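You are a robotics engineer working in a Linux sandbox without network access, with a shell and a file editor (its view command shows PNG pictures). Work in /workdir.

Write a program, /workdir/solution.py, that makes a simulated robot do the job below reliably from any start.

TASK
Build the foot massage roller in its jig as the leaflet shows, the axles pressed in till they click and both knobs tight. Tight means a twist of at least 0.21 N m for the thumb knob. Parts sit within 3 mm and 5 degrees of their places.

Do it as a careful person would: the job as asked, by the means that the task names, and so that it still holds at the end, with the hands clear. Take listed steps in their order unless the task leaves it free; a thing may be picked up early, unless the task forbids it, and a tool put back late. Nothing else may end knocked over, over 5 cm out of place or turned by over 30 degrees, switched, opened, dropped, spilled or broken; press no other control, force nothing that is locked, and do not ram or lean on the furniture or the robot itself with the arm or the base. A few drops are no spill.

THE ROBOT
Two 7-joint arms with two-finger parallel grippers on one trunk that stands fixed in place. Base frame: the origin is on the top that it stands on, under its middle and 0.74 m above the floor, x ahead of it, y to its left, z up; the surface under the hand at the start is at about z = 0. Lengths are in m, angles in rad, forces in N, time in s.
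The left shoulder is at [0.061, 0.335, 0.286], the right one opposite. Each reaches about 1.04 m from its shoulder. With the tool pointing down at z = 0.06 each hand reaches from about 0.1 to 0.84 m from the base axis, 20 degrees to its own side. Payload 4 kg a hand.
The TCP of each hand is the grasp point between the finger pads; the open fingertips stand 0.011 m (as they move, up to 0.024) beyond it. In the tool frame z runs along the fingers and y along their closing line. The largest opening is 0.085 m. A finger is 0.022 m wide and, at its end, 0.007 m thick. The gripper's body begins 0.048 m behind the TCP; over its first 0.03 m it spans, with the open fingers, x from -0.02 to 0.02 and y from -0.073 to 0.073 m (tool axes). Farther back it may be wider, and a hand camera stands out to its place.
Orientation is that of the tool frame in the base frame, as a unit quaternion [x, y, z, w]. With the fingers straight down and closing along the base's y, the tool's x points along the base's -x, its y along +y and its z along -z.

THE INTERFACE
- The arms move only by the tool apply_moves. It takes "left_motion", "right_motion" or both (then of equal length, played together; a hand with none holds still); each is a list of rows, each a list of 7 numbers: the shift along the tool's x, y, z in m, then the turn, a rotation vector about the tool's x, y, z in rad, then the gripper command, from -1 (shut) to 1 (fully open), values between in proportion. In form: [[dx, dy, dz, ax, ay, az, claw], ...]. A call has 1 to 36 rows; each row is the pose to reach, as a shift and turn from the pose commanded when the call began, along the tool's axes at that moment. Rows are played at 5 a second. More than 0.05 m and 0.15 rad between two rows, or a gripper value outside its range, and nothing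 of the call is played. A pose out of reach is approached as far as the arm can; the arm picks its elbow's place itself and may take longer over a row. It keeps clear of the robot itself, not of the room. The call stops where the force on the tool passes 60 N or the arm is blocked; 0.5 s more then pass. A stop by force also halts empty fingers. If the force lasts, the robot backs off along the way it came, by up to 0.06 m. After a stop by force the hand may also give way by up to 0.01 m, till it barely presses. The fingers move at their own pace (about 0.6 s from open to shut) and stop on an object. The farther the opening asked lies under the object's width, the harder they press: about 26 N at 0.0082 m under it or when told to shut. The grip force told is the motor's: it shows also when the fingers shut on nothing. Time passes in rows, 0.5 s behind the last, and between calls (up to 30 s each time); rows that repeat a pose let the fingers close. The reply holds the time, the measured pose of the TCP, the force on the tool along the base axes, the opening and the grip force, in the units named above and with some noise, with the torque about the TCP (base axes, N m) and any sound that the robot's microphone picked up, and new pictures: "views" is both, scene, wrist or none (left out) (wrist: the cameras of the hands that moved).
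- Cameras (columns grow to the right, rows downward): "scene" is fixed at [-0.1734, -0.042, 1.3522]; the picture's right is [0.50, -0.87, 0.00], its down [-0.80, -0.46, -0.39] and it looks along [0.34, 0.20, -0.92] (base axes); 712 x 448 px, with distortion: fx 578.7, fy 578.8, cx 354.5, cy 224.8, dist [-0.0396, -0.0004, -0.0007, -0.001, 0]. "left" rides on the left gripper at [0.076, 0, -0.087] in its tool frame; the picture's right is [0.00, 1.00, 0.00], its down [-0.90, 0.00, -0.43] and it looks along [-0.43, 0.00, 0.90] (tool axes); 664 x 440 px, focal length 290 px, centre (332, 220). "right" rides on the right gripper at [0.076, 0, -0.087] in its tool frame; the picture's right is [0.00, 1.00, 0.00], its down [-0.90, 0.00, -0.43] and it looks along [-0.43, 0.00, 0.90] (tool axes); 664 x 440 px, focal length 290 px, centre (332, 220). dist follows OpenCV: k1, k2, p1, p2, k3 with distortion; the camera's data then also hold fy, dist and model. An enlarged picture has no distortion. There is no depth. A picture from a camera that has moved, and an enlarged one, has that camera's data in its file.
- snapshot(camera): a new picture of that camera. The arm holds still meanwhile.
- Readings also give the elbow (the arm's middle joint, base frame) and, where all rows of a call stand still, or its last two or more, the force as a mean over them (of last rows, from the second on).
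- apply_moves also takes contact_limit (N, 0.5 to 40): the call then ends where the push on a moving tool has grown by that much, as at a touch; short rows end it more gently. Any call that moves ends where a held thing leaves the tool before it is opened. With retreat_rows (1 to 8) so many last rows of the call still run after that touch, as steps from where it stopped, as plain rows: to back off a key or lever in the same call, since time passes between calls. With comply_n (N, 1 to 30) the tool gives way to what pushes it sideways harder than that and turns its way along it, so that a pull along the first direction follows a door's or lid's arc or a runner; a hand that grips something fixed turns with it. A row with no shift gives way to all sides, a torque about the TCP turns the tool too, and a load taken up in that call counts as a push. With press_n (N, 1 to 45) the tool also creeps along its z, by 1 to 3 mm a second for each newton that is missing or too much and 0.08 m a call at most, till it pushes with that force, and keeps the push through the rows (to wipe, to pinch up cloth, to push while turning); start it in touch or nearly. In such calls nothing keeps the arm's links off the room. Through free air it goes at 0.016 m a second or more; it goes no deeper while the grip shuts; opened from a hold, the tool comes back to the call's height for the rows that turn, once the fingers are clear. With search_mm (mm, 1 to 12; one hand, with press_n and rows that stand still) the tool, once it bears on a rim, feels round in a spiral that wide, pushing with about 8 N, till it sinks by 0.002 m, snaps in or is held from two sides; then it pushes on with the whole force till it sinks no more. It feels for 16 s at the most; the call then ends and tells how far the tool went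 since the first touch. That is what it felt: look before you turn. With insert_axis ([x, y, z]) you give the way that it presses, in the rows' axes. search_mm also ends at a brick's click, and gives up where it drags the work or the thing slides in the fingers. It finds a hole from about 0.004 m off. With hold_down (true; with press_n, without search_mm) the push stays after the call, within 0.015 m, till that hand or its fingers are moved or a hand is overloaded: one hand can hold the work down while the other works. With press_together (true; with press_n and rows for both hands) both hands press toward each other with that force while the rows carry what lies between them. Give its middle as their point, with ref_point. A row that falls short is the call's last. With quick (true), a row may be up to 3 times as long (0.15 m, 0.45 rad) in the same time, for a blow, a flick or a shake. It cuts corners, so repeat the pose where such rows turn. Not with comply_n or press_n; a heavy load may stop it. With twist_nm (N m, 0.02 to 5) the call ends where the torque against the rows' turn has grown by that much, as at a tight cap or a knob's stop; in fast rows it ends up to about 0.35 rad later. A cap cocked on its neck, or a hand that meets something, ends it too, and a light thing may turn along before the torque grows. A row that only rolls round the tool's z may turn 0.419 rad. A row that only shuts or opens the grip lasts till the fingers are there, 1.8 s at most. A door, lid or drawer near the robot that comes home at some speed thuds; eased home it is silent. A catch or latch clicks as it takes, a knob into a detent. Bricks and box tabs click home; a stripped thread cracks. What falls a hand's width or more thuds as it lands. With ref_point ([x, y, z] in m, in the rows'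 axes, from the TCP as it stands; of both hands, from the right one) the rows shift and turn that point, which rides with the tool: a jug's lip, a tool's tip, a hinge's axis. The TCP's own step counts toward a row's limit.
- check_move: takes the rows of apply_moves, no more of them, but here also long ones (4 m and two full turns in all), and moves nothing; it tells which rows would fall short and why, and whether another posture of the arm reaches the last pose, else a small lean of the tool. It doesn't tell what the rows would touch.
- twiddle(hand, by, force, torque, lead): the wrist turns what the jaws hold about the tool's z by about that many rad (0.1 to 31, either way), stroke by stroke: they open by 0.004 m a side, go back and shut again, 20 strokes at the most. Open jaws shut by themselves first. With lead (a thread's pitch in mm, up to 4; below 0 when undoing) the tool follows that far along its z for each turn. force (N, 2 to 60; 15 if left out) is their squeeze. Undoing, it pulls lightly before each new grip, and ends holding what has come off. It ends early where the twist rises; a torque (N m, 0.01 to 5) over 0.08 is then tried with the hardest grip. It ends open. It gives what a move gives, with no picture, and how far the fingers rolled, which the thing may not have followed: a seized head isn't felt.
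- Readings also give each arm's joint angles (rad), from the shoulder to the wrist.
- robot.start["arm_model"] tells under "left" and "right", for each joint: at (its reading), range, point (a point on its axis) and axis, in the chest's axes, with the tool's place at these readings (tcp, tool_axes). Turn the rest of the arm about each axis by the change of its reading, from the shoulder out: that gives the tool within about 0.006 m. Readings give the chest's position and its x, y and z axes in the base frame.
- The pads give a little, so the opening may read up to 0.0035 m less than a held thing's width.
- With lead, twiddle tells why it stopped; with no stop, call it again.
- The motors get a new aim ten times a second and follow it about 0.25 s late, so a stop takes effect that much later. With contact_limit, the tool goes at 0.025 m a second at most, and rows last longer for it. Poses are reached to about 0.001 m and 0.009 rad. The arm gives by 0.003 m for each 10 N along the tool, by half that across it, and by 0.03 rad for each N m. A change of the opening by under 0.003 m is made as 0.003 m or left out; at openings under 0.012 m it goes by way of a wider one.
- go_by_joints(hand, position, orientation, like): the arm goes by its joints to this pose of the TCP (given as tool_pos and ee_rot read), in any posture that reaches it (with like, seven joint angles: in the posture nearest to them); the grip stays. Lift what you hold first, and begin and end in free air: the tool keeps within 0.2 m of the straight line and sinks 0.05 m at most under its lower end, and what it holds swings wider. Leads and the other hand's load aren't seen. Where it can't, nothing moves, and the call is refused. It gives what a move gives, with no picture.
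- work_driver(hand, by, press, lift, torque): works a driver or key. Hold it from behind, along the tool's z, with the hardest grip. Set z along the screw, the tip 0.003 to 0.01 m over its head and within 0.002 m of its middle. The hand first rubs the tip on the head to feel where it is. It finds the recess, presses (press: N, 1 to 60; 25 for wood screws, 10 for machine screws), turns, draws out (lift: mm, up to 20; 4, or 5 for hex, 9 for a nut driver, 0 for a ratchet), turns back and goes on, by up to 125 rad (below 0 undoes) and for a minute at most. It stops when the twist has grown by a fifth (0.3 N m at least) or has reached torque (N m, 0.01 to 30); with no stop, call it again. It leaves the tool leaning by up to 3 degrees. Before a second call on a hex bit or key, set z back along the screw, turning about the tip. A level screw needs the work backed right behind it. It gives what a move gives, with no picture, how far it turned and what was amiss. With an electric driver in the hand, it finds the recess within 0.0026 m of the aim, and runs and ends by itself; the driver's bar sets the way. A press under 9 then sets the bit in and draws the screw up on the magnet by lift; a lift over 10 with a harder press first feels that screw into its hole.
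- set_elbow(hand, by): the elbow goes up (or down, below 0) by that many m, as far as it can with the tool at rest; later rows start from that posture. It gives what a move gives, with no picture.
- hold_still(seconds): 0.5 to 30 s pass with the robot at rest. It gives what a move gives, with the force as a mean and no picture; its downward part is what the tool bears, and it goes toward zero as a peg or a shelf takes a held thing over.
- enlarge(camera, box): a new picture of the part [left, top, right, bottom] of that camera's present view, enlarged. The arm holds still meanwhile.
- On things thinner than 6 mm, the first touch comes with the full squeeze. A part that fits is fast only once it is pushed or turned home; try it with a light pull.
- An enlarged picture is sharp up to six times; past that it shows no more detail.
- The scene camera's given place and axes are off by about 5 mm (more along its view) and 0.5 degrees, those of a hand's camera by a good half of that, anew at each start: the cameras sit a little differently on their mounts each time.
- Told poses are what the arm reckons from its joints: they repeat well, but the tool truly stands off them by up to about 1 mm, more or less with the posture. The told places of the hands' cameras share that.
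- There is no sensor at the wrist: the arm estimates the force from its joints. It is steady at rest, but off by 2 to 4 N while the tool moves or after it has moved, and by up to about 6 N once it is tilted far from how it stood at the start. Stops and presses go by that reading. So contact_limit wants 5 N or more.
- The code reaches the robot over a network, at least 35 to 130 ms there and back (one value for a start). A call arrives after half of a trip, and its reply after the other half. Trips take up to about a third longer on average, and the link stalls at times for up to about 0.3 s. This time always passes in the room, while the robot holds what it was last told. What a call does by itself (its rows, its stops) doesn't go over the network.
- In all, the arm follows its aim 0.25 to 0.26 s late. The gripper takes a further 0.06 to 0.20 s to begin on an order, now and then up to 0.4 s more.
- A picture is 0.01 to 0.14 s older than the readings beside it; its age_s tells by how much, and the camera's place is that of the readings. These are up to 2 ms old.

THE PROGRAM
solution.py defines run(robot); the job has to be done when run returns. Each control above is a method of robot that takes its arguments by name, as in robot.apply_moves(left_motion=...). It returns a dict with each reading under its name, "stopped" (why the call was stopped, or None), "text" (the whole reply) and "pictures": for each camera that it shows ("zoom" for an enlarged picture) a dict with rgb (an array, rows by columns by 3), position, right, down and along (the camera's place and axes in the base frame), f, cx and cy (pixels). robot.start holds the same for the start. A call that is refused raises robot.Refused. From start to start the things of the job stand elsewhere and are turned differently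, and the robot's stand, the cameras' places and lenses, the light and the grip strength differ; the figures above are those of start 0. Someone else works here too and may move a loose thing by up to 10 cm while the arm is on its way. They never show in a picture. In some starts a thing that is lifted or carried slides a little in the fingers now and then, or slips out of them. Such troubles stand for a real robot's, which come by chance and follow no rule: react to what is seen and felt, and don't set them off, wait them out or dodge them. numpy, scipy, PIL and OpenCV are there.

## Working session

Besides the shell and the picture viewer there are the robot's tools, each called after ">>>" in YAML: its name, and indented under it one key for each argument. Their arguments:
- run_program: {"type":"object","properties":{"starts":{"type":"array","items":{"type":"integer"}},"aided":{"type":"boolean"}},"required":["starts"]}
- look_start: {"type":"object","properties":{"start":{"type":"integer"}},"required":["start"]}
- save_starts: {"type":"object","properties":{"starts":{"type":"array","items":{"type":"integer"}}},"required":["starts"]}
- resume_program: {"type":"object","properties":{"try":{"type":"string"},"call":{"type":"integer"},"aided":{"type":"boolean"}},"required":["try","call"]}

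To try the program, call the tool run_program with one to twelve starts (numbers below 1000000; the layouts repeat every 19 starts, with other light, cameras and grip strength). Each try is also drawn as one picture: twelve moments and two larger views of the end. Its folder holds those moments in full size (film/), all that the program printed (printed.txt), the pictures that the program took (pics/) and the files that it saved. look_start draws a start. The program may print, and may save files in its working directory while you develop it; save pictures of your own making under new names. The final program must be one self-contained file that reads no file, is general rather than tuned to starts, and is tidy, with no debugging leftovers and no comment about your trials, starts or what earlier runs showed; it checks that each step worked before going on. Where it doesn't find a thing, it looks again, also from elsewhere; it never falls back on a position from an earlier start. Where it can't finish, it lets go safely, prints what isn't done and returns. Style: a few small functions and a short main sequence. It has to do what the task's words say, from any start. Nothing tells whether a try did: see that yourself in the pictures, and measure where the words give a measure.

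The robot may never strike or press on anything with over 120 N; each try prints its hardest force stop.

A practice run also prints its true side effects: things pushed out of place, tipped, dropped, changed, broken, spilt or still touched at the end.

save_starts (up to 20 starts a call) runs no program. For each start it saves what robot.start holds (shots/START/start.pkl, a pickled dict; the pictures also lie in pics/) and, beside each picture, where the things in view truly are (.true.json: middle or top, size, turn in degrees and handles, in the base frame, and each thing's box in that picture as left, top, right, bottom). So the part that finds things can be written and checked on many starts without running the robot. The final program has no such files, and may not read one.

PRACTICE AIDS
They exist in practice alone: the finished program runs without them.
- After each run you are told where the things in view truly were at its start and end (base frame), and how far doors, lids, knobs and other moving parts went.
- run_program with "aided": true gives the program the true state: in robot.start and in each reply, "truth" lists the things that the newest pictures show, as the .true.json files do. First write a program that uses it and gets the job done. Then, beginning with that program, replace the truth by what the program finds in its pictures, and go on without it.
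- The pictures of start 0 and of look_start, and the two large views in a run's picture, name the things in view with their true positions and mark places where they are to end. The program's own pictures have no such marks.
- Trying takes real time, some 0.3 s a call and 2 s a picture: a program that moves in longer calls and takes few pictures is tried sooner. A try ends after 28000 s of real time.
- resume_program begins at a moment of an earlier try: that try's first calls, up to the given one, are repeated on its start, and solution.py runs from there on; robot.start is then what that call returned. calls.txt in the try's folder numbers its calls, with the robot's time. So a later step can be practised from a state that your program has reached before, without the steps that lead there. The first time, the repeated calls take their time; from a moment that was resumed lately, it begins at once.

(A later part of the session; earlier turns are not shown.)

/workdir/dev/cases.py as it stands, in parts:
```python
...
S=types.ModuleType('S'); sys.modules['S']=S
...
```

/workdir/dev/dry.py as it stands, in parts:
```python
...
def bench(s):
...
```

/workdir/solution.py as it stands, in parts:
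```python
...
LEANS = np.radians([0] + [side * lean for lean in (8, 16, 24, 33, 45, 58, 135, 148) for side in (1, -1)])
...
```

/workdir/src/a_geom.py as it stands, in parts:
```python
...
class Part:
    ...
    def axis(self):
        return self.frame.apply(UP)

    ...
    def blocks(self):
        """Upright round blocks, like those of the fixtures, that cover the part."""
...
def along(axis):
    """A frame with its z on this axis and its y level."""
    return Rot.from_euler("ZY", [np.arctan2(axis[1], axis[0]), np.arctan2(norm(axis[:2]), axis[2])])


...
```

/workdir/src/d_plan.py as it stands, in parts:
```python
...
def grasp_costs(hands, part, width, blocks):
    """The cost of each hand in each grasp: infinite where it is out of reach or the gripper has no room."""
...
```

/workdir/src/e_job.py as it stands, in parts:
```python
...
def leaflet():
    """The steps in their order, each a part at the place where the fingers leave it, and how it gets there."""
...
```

```bash
cd /workdir; cat src/e_job.py; echo ------; cat dev/log.py; echo -----; cat dev/dry.py
```

```text
# ---------------------------------------------------------------- handling

def lift_off(rot):
    """The short way up along the pads by which the fingers come to a part and leave with it."""
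    closing = rot.apply([0, 1, 0])
    return 0.055 * unit(UP - closing * closing[2])


def approach(hand, move):
    """Bring the open hand over the part, and make sure that the arm can do the whole carry from there."""
    (pos, rot), end, z = tool_pose(*move.source), tool_pose(*move.target), carry_height(move.part.shape)
    hand.rise()
    hand.width = move.part.shape.width + (0.03 if move.part.shape is PANEL else 0.016)
    arrived = hand.go_empty(hand.above(pos, CLEAR), rot)
    hand.untwist()
    lift = [(p, rot) for p in (pos + lift_off(rot), pos, pos + lift_off(rot), hand.above(pos, z))]
    if not (arrived and hand.could_play(lift)):
        hand.barred.append((pos, rot))
        return False
    if not hand.could_play(lift + hand.route(hand.above(end[0], z), end[1])[::-3][::-1] + [end]):
        hand.barred.append(end)
        return False
    return True


def pick(hand, part, grasp):
    """Take the part, if it is still there, and lift it."""
    pos, rot = tool_pose(part, grasp)
    seen = hand.line(pos + lift_off(rot), rot) and find_again(hand.look(), part)
    if not seen:
        return False
    pos, rot = tool_pose(seen, grasp)
    hand.width = part.shape.width + 0.016
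    hand.line(pos + 0.001 * UP, rot, 0.005, contact_limit=10)
    if norm(hand.pos - pos) < 0.005:
        hand.settle(pos, rot)
        hand.grip(0)
    else:
        hand.barred.append((pos, rot))
    if not hand.holds(part.shape):
        hand.grip(part.shape.width + 0.016)
    return hand.line(pos + lift_off(rot), rot, 0.015) and hand.rise(carry_height(part.shape)) and hand.holds(part.shape)


def let_go(hand):
    hand.grip(min(hand.gap + 0.01, 0.085))
    hand.line(hand.pos + 0.03 * UP, hand.rot, 0.015)
    hand.rise()


def put_down(hand, place, grasp):
    (pos, rot), z = tool_pose(place, grasp), carry_height(place.shape)
    if hand.rise(z) and hand.travel(hand.above(pos, z), rot) and hand.line(pos + 0.025 * UP, rot):
        hand.line(pos - 0.006 * UP, rot, 0.002, contact_limit=6)
        let_go(hand)


def hover(hand, goal, grasp, entry):
    """Carry the held part till its foot stands a little over the height at which it enters its place."""
    pos, rot = tool_pose(goal, grasp)
    drop = pos[2] - goal.middle[2] + goal.shape.foot
    start = at_height(pos, entry + drop + 2 * SLIDE)
    if hand.travel(at_height(pos, carry_height(goal.shape)), rot) and hand.line(start, rot):
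        hand.settle(start, rot, drop)
    return norm(hand.pos - start) < 0.004


def lower_on(hand, goal, grasp, entry):
    """Lower the held part to its place, feeling for the hole if need be; returns by how much the hand stops short."""
    if not hover(hand, goal, grasp, entry):
        return np.inf
    z = tool_pose(goal, grasp)[0][2]
    hand.sink(z - 0.001)
    if not hand.holds(goal.shape):  # it slipped out right over its place, where it can be taken again
        hand.grip(goal.shape.width + 0.012)
        hand.sink(z)
        hand.grip(0)
    for _ in range(2):
        if hand.holds(goal.shape) and hand.pos[2] > z + SLIDE:
            hand.press(10, 4, search_mm=4)
            hand.sink(z - 0.001)
    return hand.pos[2] - z if hand.holds(goal.shape) else np.inf


def press_on_top(hand, part, force):
    """Press a part home with the shut fingertips; returns by how much its top then stands too high."""
    rot = swing(hand.rot.apply(UP), -UP) * hand.rot
    touch = part.middle + (part.shape.top + FINGERTIP) * UP
    hand.grip(0)
    hand.line(touch + 0.022 * UP, rot)
    hand.settle(touch + 0.022 * UP, rot)
    hand.sink(touch[2] - 0.003)
    hand.press(force, 8)
    proud = hand.pos[2] - touch[2]
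    hand.rise()
    return proud


def press_in(hand, goal, grasp):
    """Press an axle in till it clicks: in the grip, and failing that from above."""
    clicks = hand.clicks
    short = lower_on(hand, goal, grasp, BASE_TOP)
    if hand.clicks == clicks and short < 2 * SLIDE and hand.rot.apply(UP)[2] < -0.9:
        hand.press(25, 7)
    if hand.clicks == clicks and short > SLIDE:
        return False
    let_go(hand)
    if hand.clicks == clicks and abs(press_on_top(hand, goal, 35)) > 0.002 and hand.clicks == clicks:
        raise Stuck("it does not click in")
    return True


def slide_on(hand, goal, grasp, entry, seat):
    """Bring a roller or sleeve down its post as far as the fingers reach, and let it go to the height seat."""
    if lower_on(hand, goal, grasp, entry) < 2 * SLIDE:
        let_go(hand)
        return True
    if hand.holds(goal.shape) or norm((hand.pos - tool_pose(goal, grasp)[0])[:2]) > 0.03:
        return False
    let_go(hand)
    post = at_height(goal.middle, seat)
    views = [hand.look_from(post + [0.12, y, 0.24], post) for y in (-0.05, 0.05)]
    return all(hand.look_closely(view, post, 0.08).is_wood(post) for view in views)


def lay_on(hand, goal, grasp):
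    """Bring the panel over the rods and axles, and feel that it lies on the sleeves."""
    if lower_on(hand, goal, grasp, ROD_TOP) > 2 * SLIDE:
        return False
    let_go(hand)
    if abs(press_on_top(hand, goal, 12)) > 0.003:
        raise Stuck("it does not sit on the sleeves")
    return True


def seat_knob(hand):
    """Feel the rod's end with the knob's rim, then dab round the middle till the knob sinks below that height."""
    start, rot = hand.pos, hand.rot

    def dab(offset, z):
        hand.line(at_height(hand.pos, z), rot)
        hand.settle(at_height(start + offset, z), rot)
        hand.press(8, 8)
        return hand.pos[2]

    hand.line(start + rot.apply([0, 0.006, 0]), rot)
    hand.sink(start[2] - 3 * SLIDE)
    rim = dab(rot.apply([0, 0.006, 0]), hand.pos[2] + 0.003)
    offsets = sorted((0.0021 * np.array([a + b / 2, 0.87 * b, 0]) for a in range(-2, 3) for b in range(-2, 3)), key=norm)
    return any(dab(rot.apply(offset), rim + 0.003) < rim - 0.003 for offset in offsets[:19]) and hand.holds(KNOB)


def screw_on(hand, goal, grasp):
    """Turn a knob down its rod till it goes no farther; one that jams high on the thread is taken off again."""
    if not (hover(hand, goal, grasp, ROD_TOP) and seat_knob(hand)):
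        return False
    rolled = 0
    for _ in range(8):
        reply = hand.read(hand.robot.twiddle(hand=hand.side, by=31, lead=PITCH, torque=TIGHT))
        rolled += reply["fingers rolled"]
        if reply["fingers rolled"] < 0.5:
            break
    if rolled > 25 and "twist" in (reply["stopped"] or ""):
        let_go(hand)
        return True
    hand.read(hand.robot.twiddle(hand=hand.side, by=-31, lead=-PITCH, torque=1.5 * TIGHT))
    if hand.gap > KNOB.width + 0.003:
        raise Stuck("it jams on its rod")
    return False


# ---------------------------------------------------------------- the job

class Bench:
    """The two hands and what they know of the parts."""

    def __init__(self, robot):
        self.hands = [Hand(robot, "right"), Hand(robot, "left")]
        self.loose, self.fitted = [], []

    def use(self, hand):
        for other in self.hands:
            if other is not hand and not other.parked:
                other.park()
        return hand

    def blocks(self, leave_out):
        right, left = (hand.shoulder[:2] for hand in self.hands)
        robot = [(*right, 0, 0, 0.055, 0.35), (*left, 0, 0, 0.055, 0.35), (*((right + left) / 2 - [0.04, 0]), 0, 0, 0.06, 1)]
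        parts = [block for part in self.loose + self.fitted if part is not leave_out for block in part.blocks()]
        return np.array(FIXTURES + robot + parts)

    def find_jig(self, hand):
        self.use(hand)
        for x, y in ((0.3, 0.14), (0.36, 0), (0.36, 0.28), (0.45, 0.14), (0.3, -0.14)):
            view = hand.look_from(np.array([x, y + 0.04 * hand.sign, 0.44]), np.array([x + 0.03, y, 0]))
            jigs = [pose for pose, rod_holes in hole_rows(view, BASE_TOP) if rod_holes < 2 and abs(pose[2]) < 1.5]
            panels = [pose for pose, rod_holes in hole_rows(view, PANEL_REST) if rod_holes == 2]
            panel = hand.calibrate(jigs[0], panels[0]) if jigs and panels else None
            if panel is not None:
                middle = laid([0, 0, -hand.jig[2]], at_height(panel - hand.jig, 0), PANEL_REST - PANEL.top)
                self.loose = [Part(PANEL, middle, Rot.from_euler("z", panel[2] - hand.jig[2]))]
                return
        raise Stuck("the jig was not found")

    def survey(self, x, y):
        """Look at the table round (x, y) from four sides, and add the parts that are new there."""
        centre = np.array([min(x, 0.12), y, 0])
        hand = self.use(min(self.hands, key=lambda h: norm(h.shoulder - centre) + 0.1 * h.parked))
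        eyes = centre + np.array([[-0.04, -0.22, 0.44], [-0.12, 0, 0.48], [0.14, 0.04, 0.44], [-0.06, 0.24, 0.42]]) * [1, hand.sign, 1]
        views = [hand.look_from(eye, centre) for eye in eyes]
        if all(part.shape is not PANEL for part in self.loose + self.fitted):
            self.loose += filter(None, [find_panel(views)])
        spots = [spot for spot in wood_spots(views, centre) if self.is_new(spot)]
        close = [[] for _ in spots]
        for eye in eyes[::-1] if spots else []:
            wide = hand.look_from(eye, centre)
            for spot, seen in zip(spots, close):
                if wide.shows(spot):
                    seen.append(hand.look_closely(wide, spot + 0.02 * UP, 0.16))
        for spot, seen in zip(spots, close):
            part = identify(seen, spot) if len(seen) > 1 else None
            if part and self.is_new(part.middle):
                self.loose.append(part)

    def is_new(self, spot):
        """Whether the spot is on the mat, outside the jig and clear of the known parts."""
        known = np.array([(0, 0, 0.024, 0.114, 0, 1)] + [block for part in self.loose for block in part.blocks()])
        return spot[0] < 0.31 and spot[1] > -0.46 and np.all(distances(at_height(spot, 0), known) > 0.006)

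    def find(self, shape, pale):
        """The loose parts of this kind; if none is known, look for them, first where the kit has them."""
        side = 1 if shape in (STUDDED, RIBBED) else -1
        regions = iter([(0.05, 0.28), (0.1, 0), (-0.1, 0.15), (0.12, 0.36), (-0.1, 0.4), (0.05, -0.28), (-0.1, -0.1)])
        while not (parts := [part for part in self.loose if part.shape is shape and part.pale == pale]):
            x, y = next(regions, (None, None))
            if x is None:
                raise Stuck("it was not found")
            self.survey(x, side * y)
        return parts

    def next_move(self, goal):
        """The next carry toward goal; if the parts for it are hemmed in, one that takes a neighbour away."""
        parts = self.find(goal.shape, goal.pale)
        move = plan(self.hands, parts, goal, self.blocks)
        for other in sorted(self.loose, key=lambda part: norm(part.middle - parts[0].middle))[1:3]:
            move = move or plan(self.hands, [other], None, self.blocks)
        if not move:
            raise Stuck("no hand can get at it")
        return move

    def carry(self, move, goal, fasten):
        """Do one carry. True if the part is then fitted; otherwise it is looked for where it left the hand."""
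        hand, aside = move.hand, move.refuge if move.target[0] is goal else move.target
        self.loose.remove(move.part)
        if pick(hand, *move.source) and move.target[0] is goal and fasten(hand, *move.target):
            return True
        for place in (aside, move.source):
            if hand.holds(move.part.shape):
                put_down(hand, *place)
        if hand.holds(move.part.shape):
            raise Stuck("it cannot be put back")
        let_go(hand)
        self.survey(*hand.pos[:2])
        return False

    def fit(self, goal, fasten):
        """Bring a part like goal to its place, regrasping it as often as needed, and fasten it there."""
        for hand in self.hands:
            hand.barred = []
        for _ in range(15):
            move = self.next_move(goal)
            if approach(self.use(move.hand), move) and self.carry(move, goal, fasten):
                self.fitted.append(goal)
                return
        raise Stuck("it does not go in")

    def let_go_safely(self):
        for hand in self.hands:
            if hand.width == 0 and hand.gap > 0.005:
                hand.sink(FINGERTIP)
                let_go(hand)


def leaflet():
    """The steps in their order, each a part at the place where the fingers leave it, and how it gets there."""
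    steps = [(Part(AXLE, at_height(hole, AXLE_TOP - AXLE.top)), press_in) for hole in AXLE_HOLES]
    stacks = [COLLAR_TOP] * 3
    layers = [((STUDDED, True), (RIBBED, False), (STUDDED, True)), ((STUDDED, False), (RIBBED, True), (STUDDED, False)),
              ((STUDDED, True), (RIBBED, True), (STUDDED, True)), (None, (RIBBED, False), None)]
    for k, (shape, pale) in [(k, roller) for layer in layers for k, roller in enumerate(layer) if roller]:
        seat = stacks[k] + shape.foot
        stacks[k] = seat + shape.top
        roller = Part(shape, at_height(AXLE_HOLES[k], max(seat, AXLE_TOP - 0.058)), pale=pale)
        steps.append((roller, partial(slide_on, entry=AXLE_TOP, seat=seat)))
    seat = BASE_TOP + SLEEVE.foot
    steps += [(Part(SLEEVE, at_height(hole, seat)), partial(slide_on, entry=ROD_TOP, seat=seat)) for hole in ROD_HOLES]
    steps += [(Part(PANEL, (seat + SLEEVE.top + PANEL.foot) * UP), lay_on)]
    return steps + [(Part(KNOB, at_height(hole, ROD_TOP - 0.003 + KNOB.foot)), screw_on) for hole in ROD_HOLES]


def run(robot):
    bench, steps = Bench(robot), leaflet()
    try:
        for hand in bench.hands:
            bench.find_jig(hand)
        bench.survey(0.05, 0.28)
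        bench.survey(0.05, -0.28)
        while steps:
            bench.fit(*steps[0])
            steps.pop(0)
    except (Stuck, robot.Refused) as trouble:
        print(f"Stopped at the {steps[0][0].shape.name}: {trouble}. Not fitted:", ", ".join(s[0].shape.name for s in steps))
        bench.let_go_safely()
    with suppress(Stuck):
        bench.use(None)
------


# ======== development logging
import pickle, traceback
np.set_printoptions(suppress=True, linewidth=250)
_REC=[]; _B=[None]
def _t(): return max(h.reply['time'] for h in _B[0].hands)
def _p(p): return 'None' if p is None else f"{'pale ' if p.pale else ''}{p.shape.name} {(p.middle*1000).round(1)} ax {p.axis.round(2)}"
def _pack(v):
    p=dict(v.picture); p['rgb']=cv2.imencode('.png',p['rgb'])[1]; return p
def _wrap(owner,name,after=None,before=None):
    f=getattr(owner,name) if owner else globals()[name]
    def g(*a,**k):
        if before: before(*a,**k)
        r=f(*a,**k)
        if after: after(r,*a,**k)
        return r
    if owner: setattr(owner,name,g)
    else: globals()[name]=g
def _extra(h): return [l for l in h.reply['text'].split('\n') if not l.startswith(('left','right','chest','time'))]
def _play(r,h,poses,**o):
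    e=_extra(h); err=norm(h.pos-poses[-1][0]); rerr=(h.rot.inv()*poses[-1][1]).magnitude()
    if o.get('press_n') or e or err>0.008 or rerr>0.05: print('   play',h.reply['time'],h.side[0],(h.pos*1000).round(1),f'err {err*1000:.1f} {rerr:.2f}',{k:v for k,v in o.items() if k!='insert_axis'},'F',h.reply[h.side+'_wrist_force'],'gap',h.gap,e, h.reply[h.side+'_joint angles'] if not o else '')
_wrap(Hand,'play',_play)
def _inhand(h,shape,tag):
    r=h.robot.snapshot(camera=h.side); w=View(r['pictures'][h.side],h.mount,h.jig)
    T=[t for t in r.get('truth') or [] if shape.name in t['name']]; t=None; rel=None
    for q in T: q['c']=Rot.from_euler('z',-h.jig[2]).apply(np.array(q['centre'])-at_height(h.jig,0))
    if T: t=min(T,key=lambda t:norm(t['c']-h.pos)); rel=(h.rot.inv().apply(t['c']-h.pos)*1000).round(1)
    print('   hand',tag,h.reply['time'],'gap',h.gap,'rel',rel,'tilt',t and t['tilt'],'q',np.round(h.reply[h.side+'_joint angles'],1))
    z=h.look_closely(w,h.pos+h.rot.apply(UP)*(0.016+shape.hold*0.6),0.075 if shape.hold==0 else 0.11) if shape is not PANEL else w
    _REC.append(dict(kind='hand',tag=tag,shape=shape.name,cal=(h.mount,h.jig,h.gain),wide=_pack(w),zoom=_pack(z),pos=h.pos,quat=h.rot.as_quat(),truth=t,time=h.reply['time'],gap=h.gap))
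_CUR=[None]
def _move(m,b,goal):
    _CUR[0]=m.part.shape
    print(f'{_t():.0f} MOVE',m.hand.side,_p(m.source[0]),'lean',round(np.degrees(LEANS[m.source[1][0]])),'head',m.source[1][1]*15,'->','GOAL' if m.target[0] is goal else 'rest',(m.target[0].middle*1000).round(),m.target[0].axis.round(1),'head',m.target[1][1]*15)
_wrap(Bench,'next_move',_move)
_wrap(Bench,'__init__',lambda r,b,robot:_B.__setitem__(0,b))
_wrap(Hand,'grip',lambda r,h,w: w==0 and h.gap>0.004 and _inhand(h,_CUR[0],'shut'))
_settle=Hand.settle
_wrap(Hand,'settle',lambda r,h,pos,rot,drop=0: drop and _inhand(h,_CUR[0],'over'))
_wrap(None,'pick',lambda r,*a: r or print('   PICK FAILED gap',a[0].gap))
_wrap(None,'lower_on',lambda r,h,*a: print('   lowered' if r<0.018 else '   LOWER FAILED',round(r*1000,1),(h.pos*1000).round(1),h.gap))
_wrap(None,'press_on_top',lambda r,h,*a: print('   proud',round(r*1000,1)))
def _again(r,v,p):
    s=None if p.shape is PANEL else fit_outline([v],p,np.eye(6)[:2])
    print('   again',r and ((r.middle-p.middle)*1000).round(1),s and round(misfit([v],s),2))
    h=[h for h in _B[0].hands if norm(h.pos-v.eye)<0.13][0]
    _REC.append(dict(kind='again',cal=(h.mount,h.jig,h.gain),wide=_pack(v),shape=p.shape.name,middle=p.middle,axis=p.axis,ok=bool(r),time=_t()))
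_wrap(None,'find_again',_again)
_wrap(None,'identify',lambda r,V,s: print('   seen',s[:2].round(3),len(V),_p(r),r and round(misfit(V,r),2)))
_wrap(None,'fit_mount',lambda r,*a: print('cal',(r[0]*1000).round(1),round(r[1],2)))
_wrap(Bench,'survey',before=lambda b,x,y: print(f'{_t():.0f} SURVEY {x:.2f} {y:.2f}'))
_run=run
def run(robot):
    tw=robot.twiddle
    def twiddle(**k):
        r=tw(**k); print('   twiddle',r['time'],k,r[k['hand']+'_tool_pos'],r[k['hand']+'_moment'],[l for l in r['text'].split('\n') if not l.startswith(('left','right','chest','time'))]); return r
    robot.twiddle=twiddle
    try: _run(robot)
    except Exception: print('CRASH',traceback.format_exc())
    print(f'{_t():.0f} END')
    try:
        h=_B[0].hands[1]; ims=[]
        for eye in ([0.24,0.05,0.36],):
            w=h.look_from(np.array(eye),np.array([0,0,0.09])); ims.append(h.look_closely(w,np.array([0,0,0.1]),0.2).rgb[:,:,::-1])
            T=robot.snapshot(camera='left').get('truth') or []
        cv2.imwrite('final.png',np.hstack(ims)); h.park()
        for t in sorted(T,key=lambda t:t['name']): print('TRUE',t['name'],((np.array(t['centre'])-at_height(h.jig,0))*1000).round(),t['tilt'])
    except Exception: print(traceback.format_exc())
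    pickle.dump(_REC,open('rec.pkl','wb'))
    print(' '*3000)
-----
from cases import *
from lay import layout
from multiprocessing import Pool
import os
def bench(s):
    T=layout(s)
    for d in glob.glob(f'/workdir/runs/*010_start{s+19}'): T+=pickle.load(open(d+'/views.pkl','rb'))[1]
    if s==0: T+=layout(19)
    J=np.array([t for t in T if t['name']=='side panel'][0]['centre'])*[1,1,0]-[0.145,0,0]
    B=S.Bench(types.SimpleNamespace(start=pickle.load(open('/workdir/shots/0/start.pkl','rb'))))
    for h in B.hands: h.jig=J; h.read(h.reply)
    for t in T:
        sh=[q for q in (S.STUDDED,S.RIBBED,S.KNOB,S.SLEEVE,S.AXLE,S.PANEL) if q.name in t['name']]
        if not sh: continue
        c=np.array(t['centre'])-J-[0,0,0.0547*(sh[0] is S.AXLE)]; a=np.radians(t['tilt'])
        if t['tilt']==0 and sh[0] not in (S.AXLE,S.PANEL): c[2]=sh[0].foot+0.014*(c[2]-sh[0].foot>0.007)
        if all(np.linalg.norm(p.middle-c)>0.01 for p in B.loose): B.loose.append(S.Part(sh[0],c,S.along(np.array([-np.sin(a),0,np.cos(a)])) if a else S.Rot.identity(),'pale' in t['name']))
    return B,J
def f(s):
    B,J=bench(s); out=[]; t0=time.time()
    for goal,_ in S.leaflet():
        for k in range(5):
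            if not [p for p in B.loose if p.shape is goal.shape and p.pale==goal.pale]: out.append('?'); break
            try: m=B.next_move(goal)
            except S.Stuck as e: out.append(f'STUCK({goal.shape.name} {[p.middle.round(3).tolist() for p in B.find(goal.shape,goal.pale)]})'); break
            for h in B.hands: h.parked=h is not m.hand
            B.loose.remove(m.part); lean=round(np.degrees(S.LEANS[m.source[1][0]])) if goal.shape is not S.PANEL else 0
            n=m.part.shape.name[:2]; out.append((n.upper() if m.hand.side=='left' else n)+(str(lean) if lean else '')+('' if m.target[0] is goal else '>'))
            if m.target[0] is goal: break
            B.loose.append(S.replace(m.target[0],pale=m.part.pale,frame=S.along(m.target[0].axis)))
        B.fitted.append(goal)
    return f'{s} '+' '.join(out)+f' {time.time()-t0:.0f}s'
if __name__=='__main__':
    for l in Pool(2).imap(f,[int(a) for a in sys.argv[1:]] or range(19)): print(l)
```

View /workdir/start0/pics/000_scene.png

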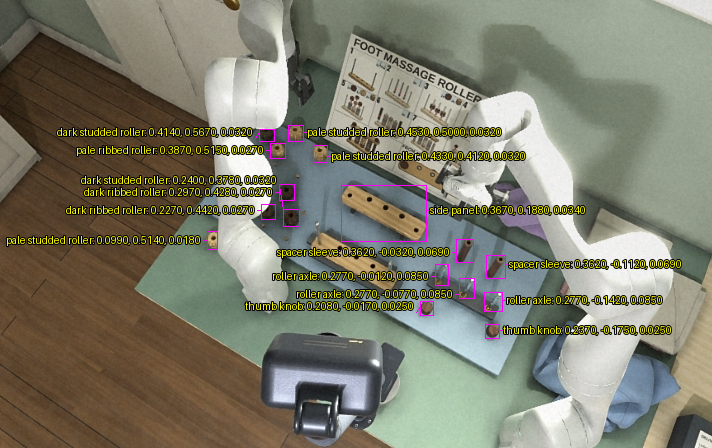

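```bash
cd /workdir/dev; cat cases.py; cat lay.py; cat show.sh; cat ed.py; ls ../runs | tail -30; ls ../shots; df -h /workdir | tail -1
```

```text
import sys,glob,pickle,types,time,cv2,numpy as np
np.set_printoptions(suppress=True,linewidth=200)
S=types.ModuleType('S'); sys.modules['S']=S
exec(compile(''.join(open(f).read() for f in sorted(glob.glob('/workdir/src/*.py'))),'all','exec'),S.__dict__)
def unpack(p,cal):
    p=dict(p); p['rgb']=cv2.imdecode(p['rgb'],1); return S.View(p,np.resize(np.r_[cal[0],0,0],8),*cal[1:])
def crop(v,p,half=0.03,n=160,img=None):
    u=v.pixels(np.array(p)); h=half*v.f/((p-v.eye)@v.axes[:,2]); s=n/2/h
    return cv2.warpAffine(v.rgb if img is None else img,np.array([[s,0,n/2-s*u[0]],[0,s,n/2-s*u[1]]]),(n,n),flags=cv2.INTER_CUBIC)[:,:,::-1].copy(), lambda q:(q-u)*s+n/2
def sheet(ims,c=12,name='/workdir/dev/m.png'):
    ims=ims+[ims[0]*0]*(-len(ims)%c); cv2.imwrite(name,np.vstack([np.hstack(ims[i:i+c]) for i in range(0,len(ims),c)]))
def sides(pat='runs/010_*'):
    for d in sorted(glob.glob('/workdir/'+pat)):
        rec,T=pickle.load(open(d+'/views.pkl','rb'))
        for r in rec:
            j=r['cal'][1]; TT=[]
            for t in T:
                t=dict(t); t['c']=S.Rot.from_euler('z',-j[2]).apply(np.array(t['centre'])-[j[0],j[1],0])
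                if any(k in t['name'] for k in ('ed roller','knob','sleeve','axle')) and (t['c'][1]>0)==(r['side']=='left') and all(np.linalg.norm(t['c']-u['c'])>0.01 for u in TT): TT.append(t)
            yield int(d.split('start')[-1]),r,TT
import json,glob,numpy as np
def layout(s):
    T={}
    for f in glob.glob(f'/workdir/shots/{s}/pics/*.true.json'):
        d=json.load(open(f)); d=d if isinstance(d,list) else d.get('things',d)
        for t in d: T[(t['name'],tuple(t['centre']))]=t
    return list(T.values())
if __name__=='__main__':
    import cv2
    ims=[]
    for s in range(20):
        T=layout(s); P=[t for t in T if t['name']=='side panel']
        J=np.array(P[0]['centre'][:2])-[0.145,0] if P else None
        im=np.full((250,400,3),255,np.uint8); px=lambda p:(int(250-p[1]*330),int(230-p[0]*330))
        if J is not None: cv2.rectangle(im,px(J+[-0.085,-0.41]),px(J+[0.235,0.41]),(230,200,170),-1); cv2.rectangle(im,px(J+[-0.026,-0.112]),px(J+[0.026,0.112]),(90,160,220),-1)
        for y in (0.33,-0.33): cv2.circle(im,px([0.06,y]),15,(150,150,150),-1); cv2.circle(im,px([0.06,y]),79,(150,150,150),1)
        for t in T:
            c=(0,170,230) if 'pale' in t['name'] else (20,40,100)
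            cv2.circle(im,px(t['centre']),max(2,int(min(t['size'][:2])*165)),c,-1)
            if t['tilt']>3: cv2.putText(im,str(t['tilt']),px(t['centre']),0,0.45,(0,0,255),1)
        cv2.putText(im,f'{s} {np.round(J,3) if J is not None else None}',(3,14),0,0.5,(0,0,0),1); ims.append(im)
    cv2.imwrite('dev/m.png',np.vstack([np.hstack(ims[i:i+4]) for i in range(0,20,4)]))
# usage: show.sh run start fromtime totime
awk -v a=${3:-0} -v b=${4:-99999} '/^[0-9]+ (MOVE|SURVEY|END)/{t=$1} t>=a&&t<=b' /workdir/runs/$1_start$2/printed.txt | grep -v "^TRUE\|^ *$" | sed -E 's/ \((left|right) hand\)//; s/the force on the tool changed by as much as was asked/CONTACT/; s/; the commanded pose[^]]*//; s/ +/ /g; s/\[ /[/g; s/ ax \[0. 0. 1.\]//; s/ \[0. 0. 1.\]//; s/the (left|right) tool went since the first touch/went/; s/\{.contact_limit.: ([0-9]+)\}/cl\1/' | cut -c1-${W:-210}
def sub(f,a,b):
    f='/workdir/'+f; s=open(f).read(); assert s.count(a)==1,(f,a,s.count(a)); open(f,'w').write(s.replace(a,b))
010_start21
010_start22
010_start23
010_start24
010_start25
010_start29
010_start30
010_start31
010_start33
010_start34
011_start35
011_start39
011_start40
011_start43
012_start38
012_start41
012_start44
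012_start45
012_start46
012_start48
012_start49
012_start52
012_start53
012_start58
012_start59
012_start62
013_start0
014_start45
015_start45
x010_start26
0
1
10
11
12
13
14
15
16
17
18
19
2
3
4
5
6
7
8
9
/dev/vda        252G  3.2G   79G   4% /
```

```bash
cd /workdir/dev; cat > t16.py <<'E'
from dry import *
B,J=bench(int(sys.argv[1])); print('J',J)
for p in B.loose:
    if p.shape in (S.STUDDED,S.RIBBED):
        out=[]
        for q in (p,S.replace(p,frame=S.along(-p.axis))):
            c=S.grasp_costs(B.hands,q,p.shape.width+0.016,B.blocks(p))
            for h in range(2): out.append((h,{round(np.degrees(S.LEANS[k])):round(v,1) for k,v in enumerate(c[h].min(1).tolist()) if np.isfinite(v)}))
        print(p.pale,p.shape.name,(p.middle+J).round(3),p.axis.round(2)); 
        for o in out: print('     ',o)
for g,_ in S.leaflet():
    c=S.grasp_costs(B.hands,g,g.shape.width+0.008,B.blocks(None)); print(g.shape.name,(g.middle+J).round(3))
    for h in range(2): print('     ',h,{round(np.degrees(S.LEANS[k])):round(v,1) for k,v in enumerate(c[h].min(1).tolist()) if np.isfinite(v)})
    B.fitted.append(g)
E
python t16.py 6
```

```text
J [ 0.272 -0.012  0.   ]
True studded roller [0.164 0.238 0.018] [0. 0. 1.]
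      (0, {})
      (1, {})
      (0, {})
      (1, {})
False studded roller [0.494 0.214 0.032] [0. 0. 1.]
      (0, {8: 2.7, 16: 1.6, -16: 11.6, 24: 2.0, -24: 1.8, 33: 2.5, -33: 2.5, 45: 3.1, -45: 3.2, -58: 4.0})
      (1, {0: 1.2, 8: 1.3, -8: 10.7, 16: 2.1, -16: 12.0, 24: 2.2, -24: 2.4, 33: 2.4, -33: 2.8, 45: 3.5, -45: 5.5, -58: 7.7})
      (0, {122: 4.0, 135: 3.2, -135: 3.1, 148: 2.4, -148: 2.5})
      (1, {122: 7.7, 135: 5.5, -135: 3.5, 148: 2.7, -148: 2.4})
True studded roller [0.222 0.314 0.032] [0. 0. 1.]
      (0, {0: 4.2, 8: 3.9, -8: 3.9, 16: 3.6, -16: 3.6, 24: 3.4, -24: 3.5, 33: 3.5, -33: 3.6, 45: 4.4, -45: 3.9, -58: 4.3})
      (1, {16: 3.8, 24: 1.7, 33: 2.2, 45: 2.9})
      (0, {122: 4.3, 135: 3.9, -135: 4.4, 148: 3.5, -148: 3.5})
      (1, {-135: 2.9, -148: 2.1})
False ribbed roller [0.355 0.323 0.027] [0. 0. 1.]
      (0, {8: 8.4, -8: 5.8, 16: 1.8, -16: 1.2, 24: 2.2, -24: 1.8, 33: 3.4, -33: 3.4, 45: 4.7, -45: 3.8, -58: 5.5})
      (1, {0: 6.1, 8: 0.8, -8: 1.2, 16: 1.3, -16: 1.8, 24: 1.8, -24: 3.4, 33: 2.3, -33: 7.0, 45: 4.5, -45: 14.6, -58: 20.6})
      (0, {122: 5.5, 135: 3.8, -135: 4.7, 148: 3.2, -148: 3.3})
      (1, {122: 20.6, 135: 14.6, -135: 4.5, 148: 6.5, -148: 2.3})
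True ribbed roller [0.269 0.151 0.027] [0. 0. 1.]
      (0, {0: 0.3, 8: 0.8, -8: 1.3, 16: 1.4, -16: 2.1, 24: 2.6, -24: 4.1, 33: 5.1, -33: 5.5, 45: 13.4, -45: 12.8})
      (1, {0: 18.0, 8: 1.4, -8: 6.7, 16: 3.1, -16: 3.7, 24: 2.3, -24: 4.7, 33: 2.5, -33: 9.8, 45: 10.0, -45: 17.4})
      (0, {135: 12.8, -135: 13.4, 148: 5.4, -148: 5.0})
      (1, {135: 17.4, -135: 10.0, 148: 9.3, -148: 2.5})
True ribbed roller [0.463 0.299 0.027] [0. 0. 1.]
      (0, {16: 4.2, -16: 1.7, 24: 2.2, -24: 1.7, 33: 2.7, -33: 2.5, 45: 5.4, -45: 3.4, -58: 5.4})
      (1, {0: 0.1, 8: 0.6, -8: 1.0, 16: 1.1, -16: 1.5, 24: 1.7, -24: 2.1, 33: 2.3, -33: 3.1, 45: 3.4, -45: 6.9, -58: 17.8})
      (0, {122: 5.4, 135: 3.4, -135: 5.4, 148: 2.4, -148: 2.7})
      (1, {122: 17.8, 135: 6.9, -135: 3.4, 148: 2.9, -148: 2.2})
False ribbed roller [0.151 0.347 0.013] [0. 0. 1.]
      (0, {})
      (1, {33: 3.1, 45: 8.2})
      (0, {})
      (1, {-135: 8.2, -148: 3.4})
True studded roller [0.43  0.36  0.032] [0. 0. 1.]
      (0, {24: 3.6, -24: 3.3, 33: 2.7, -33: 2.4, 45: 4.4, -45: 3.2, -58: 19.2})
      (1, {0: 0.1, 8: 0.6, -8: 1.1, 16: 1.1, -16: 1.6, 24: 1.7, -24: 2.2, 33: 2.2, -33: 3.4, 45: 3.0, -45: 5.7, -58: 8.6})
      (0, {122: 19.2, 135: 3.2, -135: 4.4, 148: 2.4, -148: 2.7})
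      (1, {122: 8.6, 135: 5.7, -135: 3.0, 148: 3.2, -148: 2.2})
False studded roller [0.16  0.2   0.017] [-1.  0.  0.]
      (0, {})
      (1, {})
      (0, {})
      (1, {})
True studded roller [0.357 0.384 0.032] [0. 0. 1.]
      (0, {-16: 18.9, 24: 2.8, -24: 1.8, 33: 3.1, -33: 2.8, 45: 10.8, -45: 6.2, -58: 15.0})
      (1, {0: 2.8, 8: 0.6, -8: 1.2, 16: 1.2, -16: 1.8, 24: 1.7, -24: 3.0, 33: 2.2, -33: 5.9, 45: 2.9, -45: 11.6, -58: 17.0})
      (0, {122: 15.0, 135: 6.2, -135: 10.8, 148: 2.7, -148: 3.0})
      (1, {122: 17.0, 135: 11.6, -135: 2.9, 148: 5.5, -148: 2.2})
axle [0.283 0.034 0.032]
      0 {0: 0.1, 8: 0.8, -8: 0.6, 16: 1.3, -16: 1.4, 24: 1.7, -24: 2.0, 33: 2.3, -33: 2.7, 45: 3.0, -45: 3.6, 58: 3.5, -58: 4.8}
      1 {0: 0.0, 8: 0.6, -8: 0.8, 16: 1.1, -16: 1.5, 24: 1.6, -24: 2.1, 33: 2.3, -33: 2.8, 45: 3.0, -45: 4.2, 58: 3.5, -58: 6.3}
axle [ 0.283 -0.012  0.032]
      0 {0: 0.0, 8: 0.6, -8: 0.6, 16: 1.3, -16: 1.4, 24: 1.8, -24: 2.0, 33: 2.3, -33: 2.8, 45: 3.0, -45: 4.0, 58: 3.5, -58: 5.7}
      1 {0: 0.0, 8: 0.6, -8: 0.6, 16: 1.1, -16: 1.5, 24: 1.7, -24: 2.1, 33: 2.3, -33: 3.4, 45: 3.0, -45: 3.9, 58: 3.8, -58: 5.4}
axle [ 0.283 -0.058  0.032]
      0 {0: 0.0, 8: 0.6, -8: 0.8, 16: 1.4, -16: 1.8, 24: 1.8, -24: 2.4, 33: 2.3, -33: 3.1, 45: 3.0, -45: 4.6, 58: 3.5, -58: 7.2}
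      1 {0: 0.1, 8: 0.7, -8: 0.6, 16: 1.4, -16: 1.5, 24: 1.8, -24: 2.4, 33: 2.3, -33: 3.0, 45: 3.0, -45: 3.6, 58: 3.8, -58: 4.7}
studded roller [0.283 0.034 0.093]
      0 {0: 0.1, 8: 0.7, -8: 0.6, 16: 3.8, -16: 1.4, 24: 2.2, -24: 2.2, 33: 2.3, -33: 3.6, 45: 3.0, -45: 4.2}
      1 {0: 0.0, 8: 0.6, -8: 0.8, 16: 3.5, -16: 1.9, 24: 2.3, -24: 2.8, 33: 2.3, -33: 3.2, 45: 3.0, -45: 4.5, 58: 3.5, -58: 6.5}
ribbed roller [ 0.283 -0.012  0.093]
      0 {0: 0.1, 8: 1.0, -8: 0.7, 16: 1.2, -16: 1.5, 24: 2.1, -24: 2.2, 33: 9.8, -33: 10.2}
      1 {0: 0.1, 8: 0.6, -8: 0.7, 16: 1.2, -16: 1.5, 24: 1.8, -24: 2.5, 33: 9.7, -33: 10.4}
studded roller [ 0.283 -0.058  0.093]
      0 {0: 0.1, 8: 0.6, -8: 0.9, 16: 3.5, -16: 1.9, 24: 3.4, -24: 3.4, 33: 13.1, -33: 13.4, 45: 5.0, -45: 6.8, 58: 4.3, -58: 8.2}
      1 {0: 0.1, 8: 0.7, -8: 0.6, 16: 3.8, -16: 1.4, 24: 3.7, -24: 2.5, 33: 13.4, -33: 8.8}
studded roller [0.283 0.034 0.093]
      0 {0: 0.8, 8: 1.8, -8: 1.7, 16: 5.1, -16: 2.7, 24: 5.1, -24: 3.9, 33: 14.5, -33: 9.8}
      1 {0: 0.8, 8: 1.6, -8: 1.8, 16: 4.8, -16: 3.3, 24: 4.8, -24: 4.8, 33: 14.3, -33: 14.7, 45: 6.3, -45: 7.6, 58: 5.7, -58: 8.6}
ribbed roller [ 0.283 -0.012  0.093]
      0 {0: 0.8, 8: 2.7, -8: 1.7, 16: 2.5, -16: 2.8, 24: 3.8, -24: 3.9, 33: 11.0, -33: 11.8}
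      1 {0: 0.8, 8: 2.3, -8: 1.7, 16: 2.5, -16: 2.8, 24: 3.5, -24: 4.2, 33: 10.9, -33: 11.6}
studded roller [ 0.283 -0.058  0.093]
      0 {0: 0.9, 8: 1.6, -8: 1.9, 16: 4.8, -16: 3.2, 24: 5.1, -24: 5.0, 33: 16.9, -33: 14.6, 45: 8.1, -45: 9.9, 58: 6.5, -58: 10.3}
      1 {0: 0.8, 8: 1.8, -8: 1.7, 16: 5.1, -16: 2.7, 24: 5.4, -24: 4.1, 33: 17.1, -33: 9.9}
studded roller [0.283 0.034 0.122]
      0 {0: 1.1, 8: 1.3, -8: 1.3, 16: 1.7, -16: 1.8, 24: 2.2, -24: 2.6, 33: 2.9, -33: 3.4, 45: 4.1, -45: 5.1, 58: 6.2, -58: 7.1}
      1 {0: 1.2, 8: 1.3, -8: 1.3, 16: 1.7, -16: 1.9, 24: 2.3, -24: 2.6, 33: 3.0, -33: 3.7, 45: 4.0, -45: 5.2, 58: 4.9, -58: 7.0}
ribbed roller [ 0.283 -0.012  0.1  ]
      0 {0: 1.6, 8: 2.8, -8: 2.7, 16: 3.5, -16: 3.4, 24: 4.1, -24: 4.2, 33: 5.1, -33: 5.3}
      1 {0: 1.6, 8: 2.8, -8: 2.8, 16: 3.1, -16: 3.5, 24: 3.8, -24: 5.1, 33: 4.7, -33: 9.3}
studded roller [ 0.283 -0.058  0.122]
      0 {0: 1.2, 8: 1.3, -8: 1.3, 16: 1.7, -16: 1.9, 24: 2.3, -24: 2.6, 33: 3.2, -33: 4.1, 45: 4.2, -45: 5.5, 58: 4.9, -58: 7.6}
      1 {0: 1.2, 8: 1.3, -8: 1.3, 16: 1.7, -16: 1.8, 24: 2.2, -24: 2.6, 33: 2.9, -33: 3.5, 45: 7.0, -45: 7.4, 58: 20.5, -58: 21.2}
ribbed roller [ 0.283 -0.012  0.126]
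      0 {0: 0.2, 8: 0.7, -8: 0.7, 16: 1.2, -16: 1.4, 24: 2.0, -24: 2.2, 33: 2.6, -33: 2.8, 45: 4.2, -45: 9.5}
      1 {0: 0.2, 8: 0.7, -8: 0.7, 16: 1.2, -16: 1.4, 24: 2.0, -24: 2.2, 33: 2.6, -33: 2.8, 45: 5.9, -45: 9.3}
sleeve [0.268 0.082 0.085]
      0 {0: 0.1, 8: 0.7, -8: 0.8, 16: 1.3, -16: 1.6, 24: 1.8, -24: 2.1, 33: 2.5, -33: 2.7, 45: 3.2, -45: 3.5, 58: 3.8, -58: 4.5}
      1 {0: 0.1, 8: 0.7, -8: 0.8, 16: 1.4, -16: 1.6, 24: 2.0, -24: 2.1, 33: 2.4, -33: 2.8, 45: 3.0, -45: 4.9, 58: 3.5, -58: 8.2}
sleeve [ 0.268 -0.106  0.085]
      0 {0: 0.0, 8: 0.7, -8: 0.8, 16: 1.4, -16: 1.6, 24: 2.0, -24: 2.2, 33: 2.5, -33: 2.9, 45: 3.0, -45: 5.4, 58: 4.2, -58: 10.2}
      1 {0: 0.1, 8: 0.7, -8: 0.8, 16: 1.3, -16: 1.5, 24: 2.0, -24: 2.2, 33: 2.5, -33: 2.7, 45: 6.5, -45: 6.7, 58: 7.0, -58: 7.3}
panel [ 0.272 -0.012  0.148]
      0 {0: 4.2, 8: 4.9}
      1 {0: 5.1, 8: 4.2}
knob [0.268 0.082 0.174]
      0 {0: 0.0, 8: 0.6, -8: 0.6, 16: 1.1, -16: 1.1, 24: 1.6, -24: 1.9, 33: 2.3, -33: 2.5, 45: 3.0, -45: 3.3, 58: 3.6, -58: 4.1}
      1 {0: 0.0, 8: 0.6, -8: 0.6, 16: 1.1, -16: 1.2, 24: 1.6, -24: 2.0, 33: 2.2, -33: 2.6, 45: 2.9, -45: 3.7, 58: 3.6, -58: 5.8}
knob [ 0.268 -0.106  0.174]
      0 {0: 0.0, 8: 0.6, -8: 0.6, 16: 1.1, -16: 1.2, 24: 1.6, -24: 2.0, 33: 2.2, -33: 2.6, 45: 2.9, -45: 3.8, 58: 3.6, -58: 6.5}
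      1 {0: 0.0, 8: 0.6, -8: 0.6, 16: 1.1, -16: 1.1, 24: 1.7, -24: 1.8, 33: 2.3, -33: 2.5, 45: 3.0, -45: 3.3, 58: 3.6, -58: 4.1}
```

```bash
cd /workdir/dev; sh show.sh 012 44 | grep -v "hand\|again\|play" | head -60 | cut -c1-150
```

```text
cal [-2.9 1.6 -2. -6.1 8.3 -2. 0.5 -0.6 271.3 -12.6 2.6 416.2 -12.1 4. ] 0.06
cal [2.9 1.4 2.9 -1.6 1.9 -1. -0.2 -0.8 272.3 -12. 0.9 417.2 -11.8 2. ] 0.06
50 SURVEY 0.05 0.28
 seen [-0.12 0.36] 4 ribbed roller [-120.5 358.6 13.3] 0.25
 seen [-0.112 0.214] 4 studded roller [-111.6 211.3 17.1] ax [1. 0.06 0. ] 0.62
 seen [-0.108 0.248] 4 pale studded roller [-107.4 249.7 17.7] 0.72
 seen [-0.05 0.326] 4 pale studded roller [-49.4 325.8 31.7] 0.52
 seen [-0.002 0.162] 4 pale ribbed roller [-2.4 162.9 27.3] 0.32
 seen [0.084 0.336] 4 ribbed roller [83.5 334.8 27.3] 0.26
 seen [0.084 0.396] 4 pale studded roller [85.4 395.8 31.7] 0.67
 seen [0.158 0.372] 4 pale studded roller [158.5 371.9 31.7] 0.5
 seen [0.18 0.432] 2 sleeve [183.2 440.4 2.9] ax [-1. -0. 0.] 1.16
 seen [0.192 0.31 ] 4 pale ribbed roller [191.3 310.9 27.3] 0.33
 seen [0.224 0.226] 4 studded roller [222.6 225.9 31.7] 0.55
74 SURVEY 0.05 -0.28
 seen [-0.108 -0.36 ] 4 knob [-108.2 -359.1 11. ] 0.49
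 seen [0.01 -0.208] 4 knob [10.2 -206.5 25. ] 0.55
 seen [0.052 -0.332] 4 axle [54.3 -329.8 29.6] 0.74
 seen [0.052 -0.266] 4 axle [54.3 -264.5 29.5] 0.6
 seen [0.052 -0.198] 4 axle [54.2 -199.3 29.5] 0.62
 seen [0.138 -0.298] 4 sleeve [139.5 -299.7 69. ] 0.52
 seen [0.138 -0.22 ] 4 sleeve [139.5 -219.7 69. ] 0.46
120 MOVE right axle [54.2 -199.3 29.5] lean 0 head 30 -> GOAL [11. 46. 32.] head 60
 lowered -0.1 [10.5 46.9 125.9] 0.0099
158 MOVE right axle [54.3 -264.5 29.5] lean 0 head 15 -> GOAL [11. 0. 32.] head 60
 lowered -0.2 [11.9 -0. 125.8] 0.0096
185 MOVE right axle [54.3 -329.8 29.6] lean 0 head 0 -> GOAL [11. -46. 32.] head 45
 lowered 0.4 [11.4 -46. 126.4] 0.0099
212 MOVE right pale studded roller [-49.4 325.8 31.7] lean 0 head 105 -> GOAL [11. 46. 93.] head 75
 lowered -1.1 [11.7 46.5 108.4] 0.036
237 MOVE right ribbed roller [83.5 334.8 27.3] lean -8 head 60 -> GOAL [11. 0. 93.] head 75
 lowered -0.6 [10.5 -1.7 110.5] 0.036
261 MOVE left pale studded roller [158.5 371.9 31.7] lean 0 head 0 -> GOAL [11. -46. 93.] head 285
 lowered -1.1 [10.7 -46.4 108.4] 0.0357
296 MOVE left studded roller [222.6 225.9 31.7] lean 0 head 195 -> GOAL [11. 46. 93.] head 285
 lowered -0.4 [11.8 45.7 109.1] 0.0345
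324 MOVE left pale ribbed roller [191.3 310.9 27.3] lean 0 head 0 -> GOAL [11. 0. 93.] head 285
 lowered -0.8 [10.8 0.3 108.7] 0.036
350 MOVE right pale studded roller [-107.4 249.7 17.7] lean 16 head 75 -> rest [180. -348. 32.] head 0
391 SURVEY 0.18 -0.35
 seen [0.178 -0.347] 4 pale studded roller [179.3 -348.1 31.7] 0.56
 seen [0.194 -0.475] 4 knob [190.2 -479.6 14.2] ax [-1. 0.08 0. ] 1.4
 seen [0.22 -0.477] 4 axle [191.1 -467.6 15.6] inf
 seen [0.288 -0.475] 4 sleeve [288.3 -475.7 9.5] ax [-1. 0.01 0. ] 1.46
 seen [0.344 -0.485] 4 sleeve [348.3 -476.4 9.5] ax [1. -0.01 0. ] 1.52
410 MOVE right studded roller [-111.6 211.3 17.1] ax [-1. -0.06 -0. ] lean 58 head 180 -> GOAL [11. -46. 93.] head 330
 lowered -1.1 [27.7 -55.5 103.7] 0.036
449 MOVE right pale studded roller [179.3 -348.1 31.7] lean 0 head 0 -> GOAL [11. 46. 122.] head 75
 lowered 0.0 [11.2 46.2 138. ] 0.0345
477 MOVE right pale ribbed roller [-2.4 162.9 27.3] lean 0 head 120 -> GOAL [11. 0. 100.] head 90
 lowered -0.9 [11.6 0.2 115.1] 0.0345
499 MOVE right pale studded roller [85.4 395.8 31.7] lean -16 head 60 -> GOAL [11. -46. 122.] head 90
 lowered -0.3 [10.7 -52.2 140.4] 0.0339
525 MOVE right ribbed roller [-120.5 358.6 13.3] lean 8 head 345 -> GOAL [11. 0. 126.] head 75
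 PICK FAILED gap 0.0525
540 SURVEY -0.12 0.36
 seen [-0.123 0.359] 4 ribbed roller [-120.7 358.8 13.3] 0.48
580 MOVE right ribbed roller [-120.7 358.8 13.3] lean 8 head 345 -> GOAL [11. 0. 126.] head 75
 PICK FAILED gap 0.0525
601 SURVEY -0.12 0.36
```

```bash
cd /workdir/dev; W=260 sh show.sh 012 38 | grep -v "hand \|again\|seen\|lowered" | tail -32 | head -24; W=260 sh show.sh 012 48 | grep -v "hand \|again\|seen\|lowered" | grep -B2 -A1 "PICK F" | head -8
```

```text
 play 1608.1 r [-3.5 98.6 155. ] err 24.7 0.01 cl8 F [0.2, 1.7, 2.3] gap 0.0185 ["stopped in row 4: CONTACT] 
 LOWER FAILED 23.5 [-3.5 98.6 155. ] 0.0185
 play 1618.1 r [180.3 -277.8 113.9] err 4.4 0.00 cl6 F [0.8, -0.1, 2.1] gap 0.0185 ["stopped in row 13: CONTACT] 
1622 SURVEY 0.18 -0.28
1640 MOVE right sleeve [175.5 -281. 69. ] lean 0 head 30 -> GOAL [-4. 94. 85.] head 75
 play 1669.3 r [-4. 94.7 158. ] err 27.5 0.00 cl8 F [0.8, 1.5, 1.2] gap 0.0185 ["stopped in row 35: CONTACT] 
 play 1686.6 r [-4.2 94.8 155.8] err 2.2 0.02 {'press_n': 10, 'search_mm': 4} F [-1.5, 2.9, 7.7] gap 0.0185 ['went: [-0.0001, -0.0001, -0.0019]'] 
 play 1688.0 r [-4.5 95.6 156. ] err 25.5 0.01 cl8 F [-1.2, 0.1, 3.5] gap 0.0185 ["stopped in row 4: CONTACT] 
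 play 1705.3 r [-4.4 95.8 154.2] err 1.8 0.01 {'press_n': 10, 'search_mm': 4} F [-0.5, 2.0, 9.2] gap 0.0185 ['went: [-0.0001, -0.0002, -0.0018]'] 
 play 1706.7 r [-4.4 95.6 154.5] err 24.0 0.00 cl8 F [-0.3, 1.9, 2.9] gap 0.0185 ["stopped in row 4: CONTACT] 
 LOWER FAILED 23.0 [-4.4 95.6 154.5] 0.0185
 play 1716.3 r [179.2 -208.1 113. ] err 3.6 0.01 cl6 F [0.8, 0.3, 1.6] gap 0.0185 ["stopped in row 13: CONTACT] 
1720 SURVEY 0.18 -0.21
1737 MOVE right sleeve [178.2 -210.1 69. ] lean 0 head 45 -> GOAL [-4. 94. 85.] head 75
 play 1762.0 r [-4.1 94.1 158.6] err 28.1 0.00 cl8 F [0.5, 0.0, 2.4] gap 0.0185 ["stopped in row 35: CONTACT] 
 play 1779.2 r [-4.5 94.5 156. ] err 2.7 0.01 {'press_n': 10, 'search_mm': 4} F [1.1, 0.9, 7.9] gap 0.0185 ['went: [-0.0004, 0.0005, -0.0022]'] 
 play 1780.7 r [-4.3 97. 155.8] err 25.4 0.01 cl8 F [0.7, 0.7, 1.9] gap 0.0185 ["stopped in row 4: CONTACT] 
 play 1797.9 r [-5.2 98.3 154.1] err 2.3 0.02 {'press_n': 10, 'search_mm': 4} F [1.9, -0.3, 7.2] gap 0.0185 ['went: [-0.0011, 0.0011, -0.0018]'] 
 play 1799.3 r [-4.9 98.7 154.2] err 23.7 0.00 cl8 F [1.8, 1.2, 1.4] gap 0.0185 ["stopped in row 4: CONTACT] 
 LOWER FAILED 22.7 [-4.9 98.7 154.2] 0.0185
 play 1810.2 r [181.1 -278.3 113.1] err 3.8 0.00 cl6 F [0.5, 0.3, 0.7] gap 0.0185 ["stopped in row 13: CONTACT] 
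1815 SURVEY 0.18 -0.28
1833 MOVE right sleeve [174.8 -282.5 69. ] lean 0 head 30 -> GOAL [-4. 94. 85.] head 75
 play 1862.6 r [-4.4 94. 155.7] err 25.2 0.00 cl8 F [0.8, 0.2, 1.8] gap 0.0185 ["stopped in row 36: CONTACT] 
358 MOVE right studded roller [-127.7 159.2 17.7] lean -16 head 105 -> GOAL [11. -46. 93.] head 285
 play 375.9 r [-126.4 153.5 46. ] err 8.2 0.01 cl10 F [-2.1, -1.0, -1.1] gap 0.0521 [] 
 PICK FAILED gap 0.0521
380 SURVEY -0.13 0.16
414 MOVE right studded roller [-127.2 158.6 17.7] lean -16 head 105 -> GOAL [11. -46. 93.] head 285
 PICK FAILED gap 0.0521
444 SURVEY -0.13 0.16
476 MOVE right studded roller [-127.3 158.7 17.7] lean -16 head 105 -> GOAL [11. -46. 93.] head 285
```

```bash
cd /workdir/dev; W=300 sh show.sh 012 38 | grep -v "hand \|again\|seen\|lowered" | grep -m1 -B3 -A5 "blocked"; grep "^cal" ../runs/012_start38/printed.txt ../runs/012_start48/printed.txt | cut -c1-160
```

```text
../runs/012_start38/printed.txt:cal [ -2.    2.    6.   -1.3   2.2  -2.2   1.7  -1.4 222.4 187.8   0.8 367.4 188.    2.6] 0.06
../runs/012_start38/printed.txt:cal [  1.3   1.6  -0.7   2.1  -3.8   0.1   0.9  -2.6 221.8 188.4  -2.4 366.8 188.1  -0.8] 0.07
../runs/012_start48/printed.txt:cal [ -2.6  -0.2   4.6   3.3  -9.3   1.3  -1.5   0.5 271.5 286.7   1.6 416.4 287.1   3.7] 0.1
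../runs/012_start48/printed.txt:cal [  2.7   0.9  -2.2   0.6   1.7   5.    1.7   1.6 271.5 288.4  -2.6 416.5 288.1  -0.7] 0.11
```

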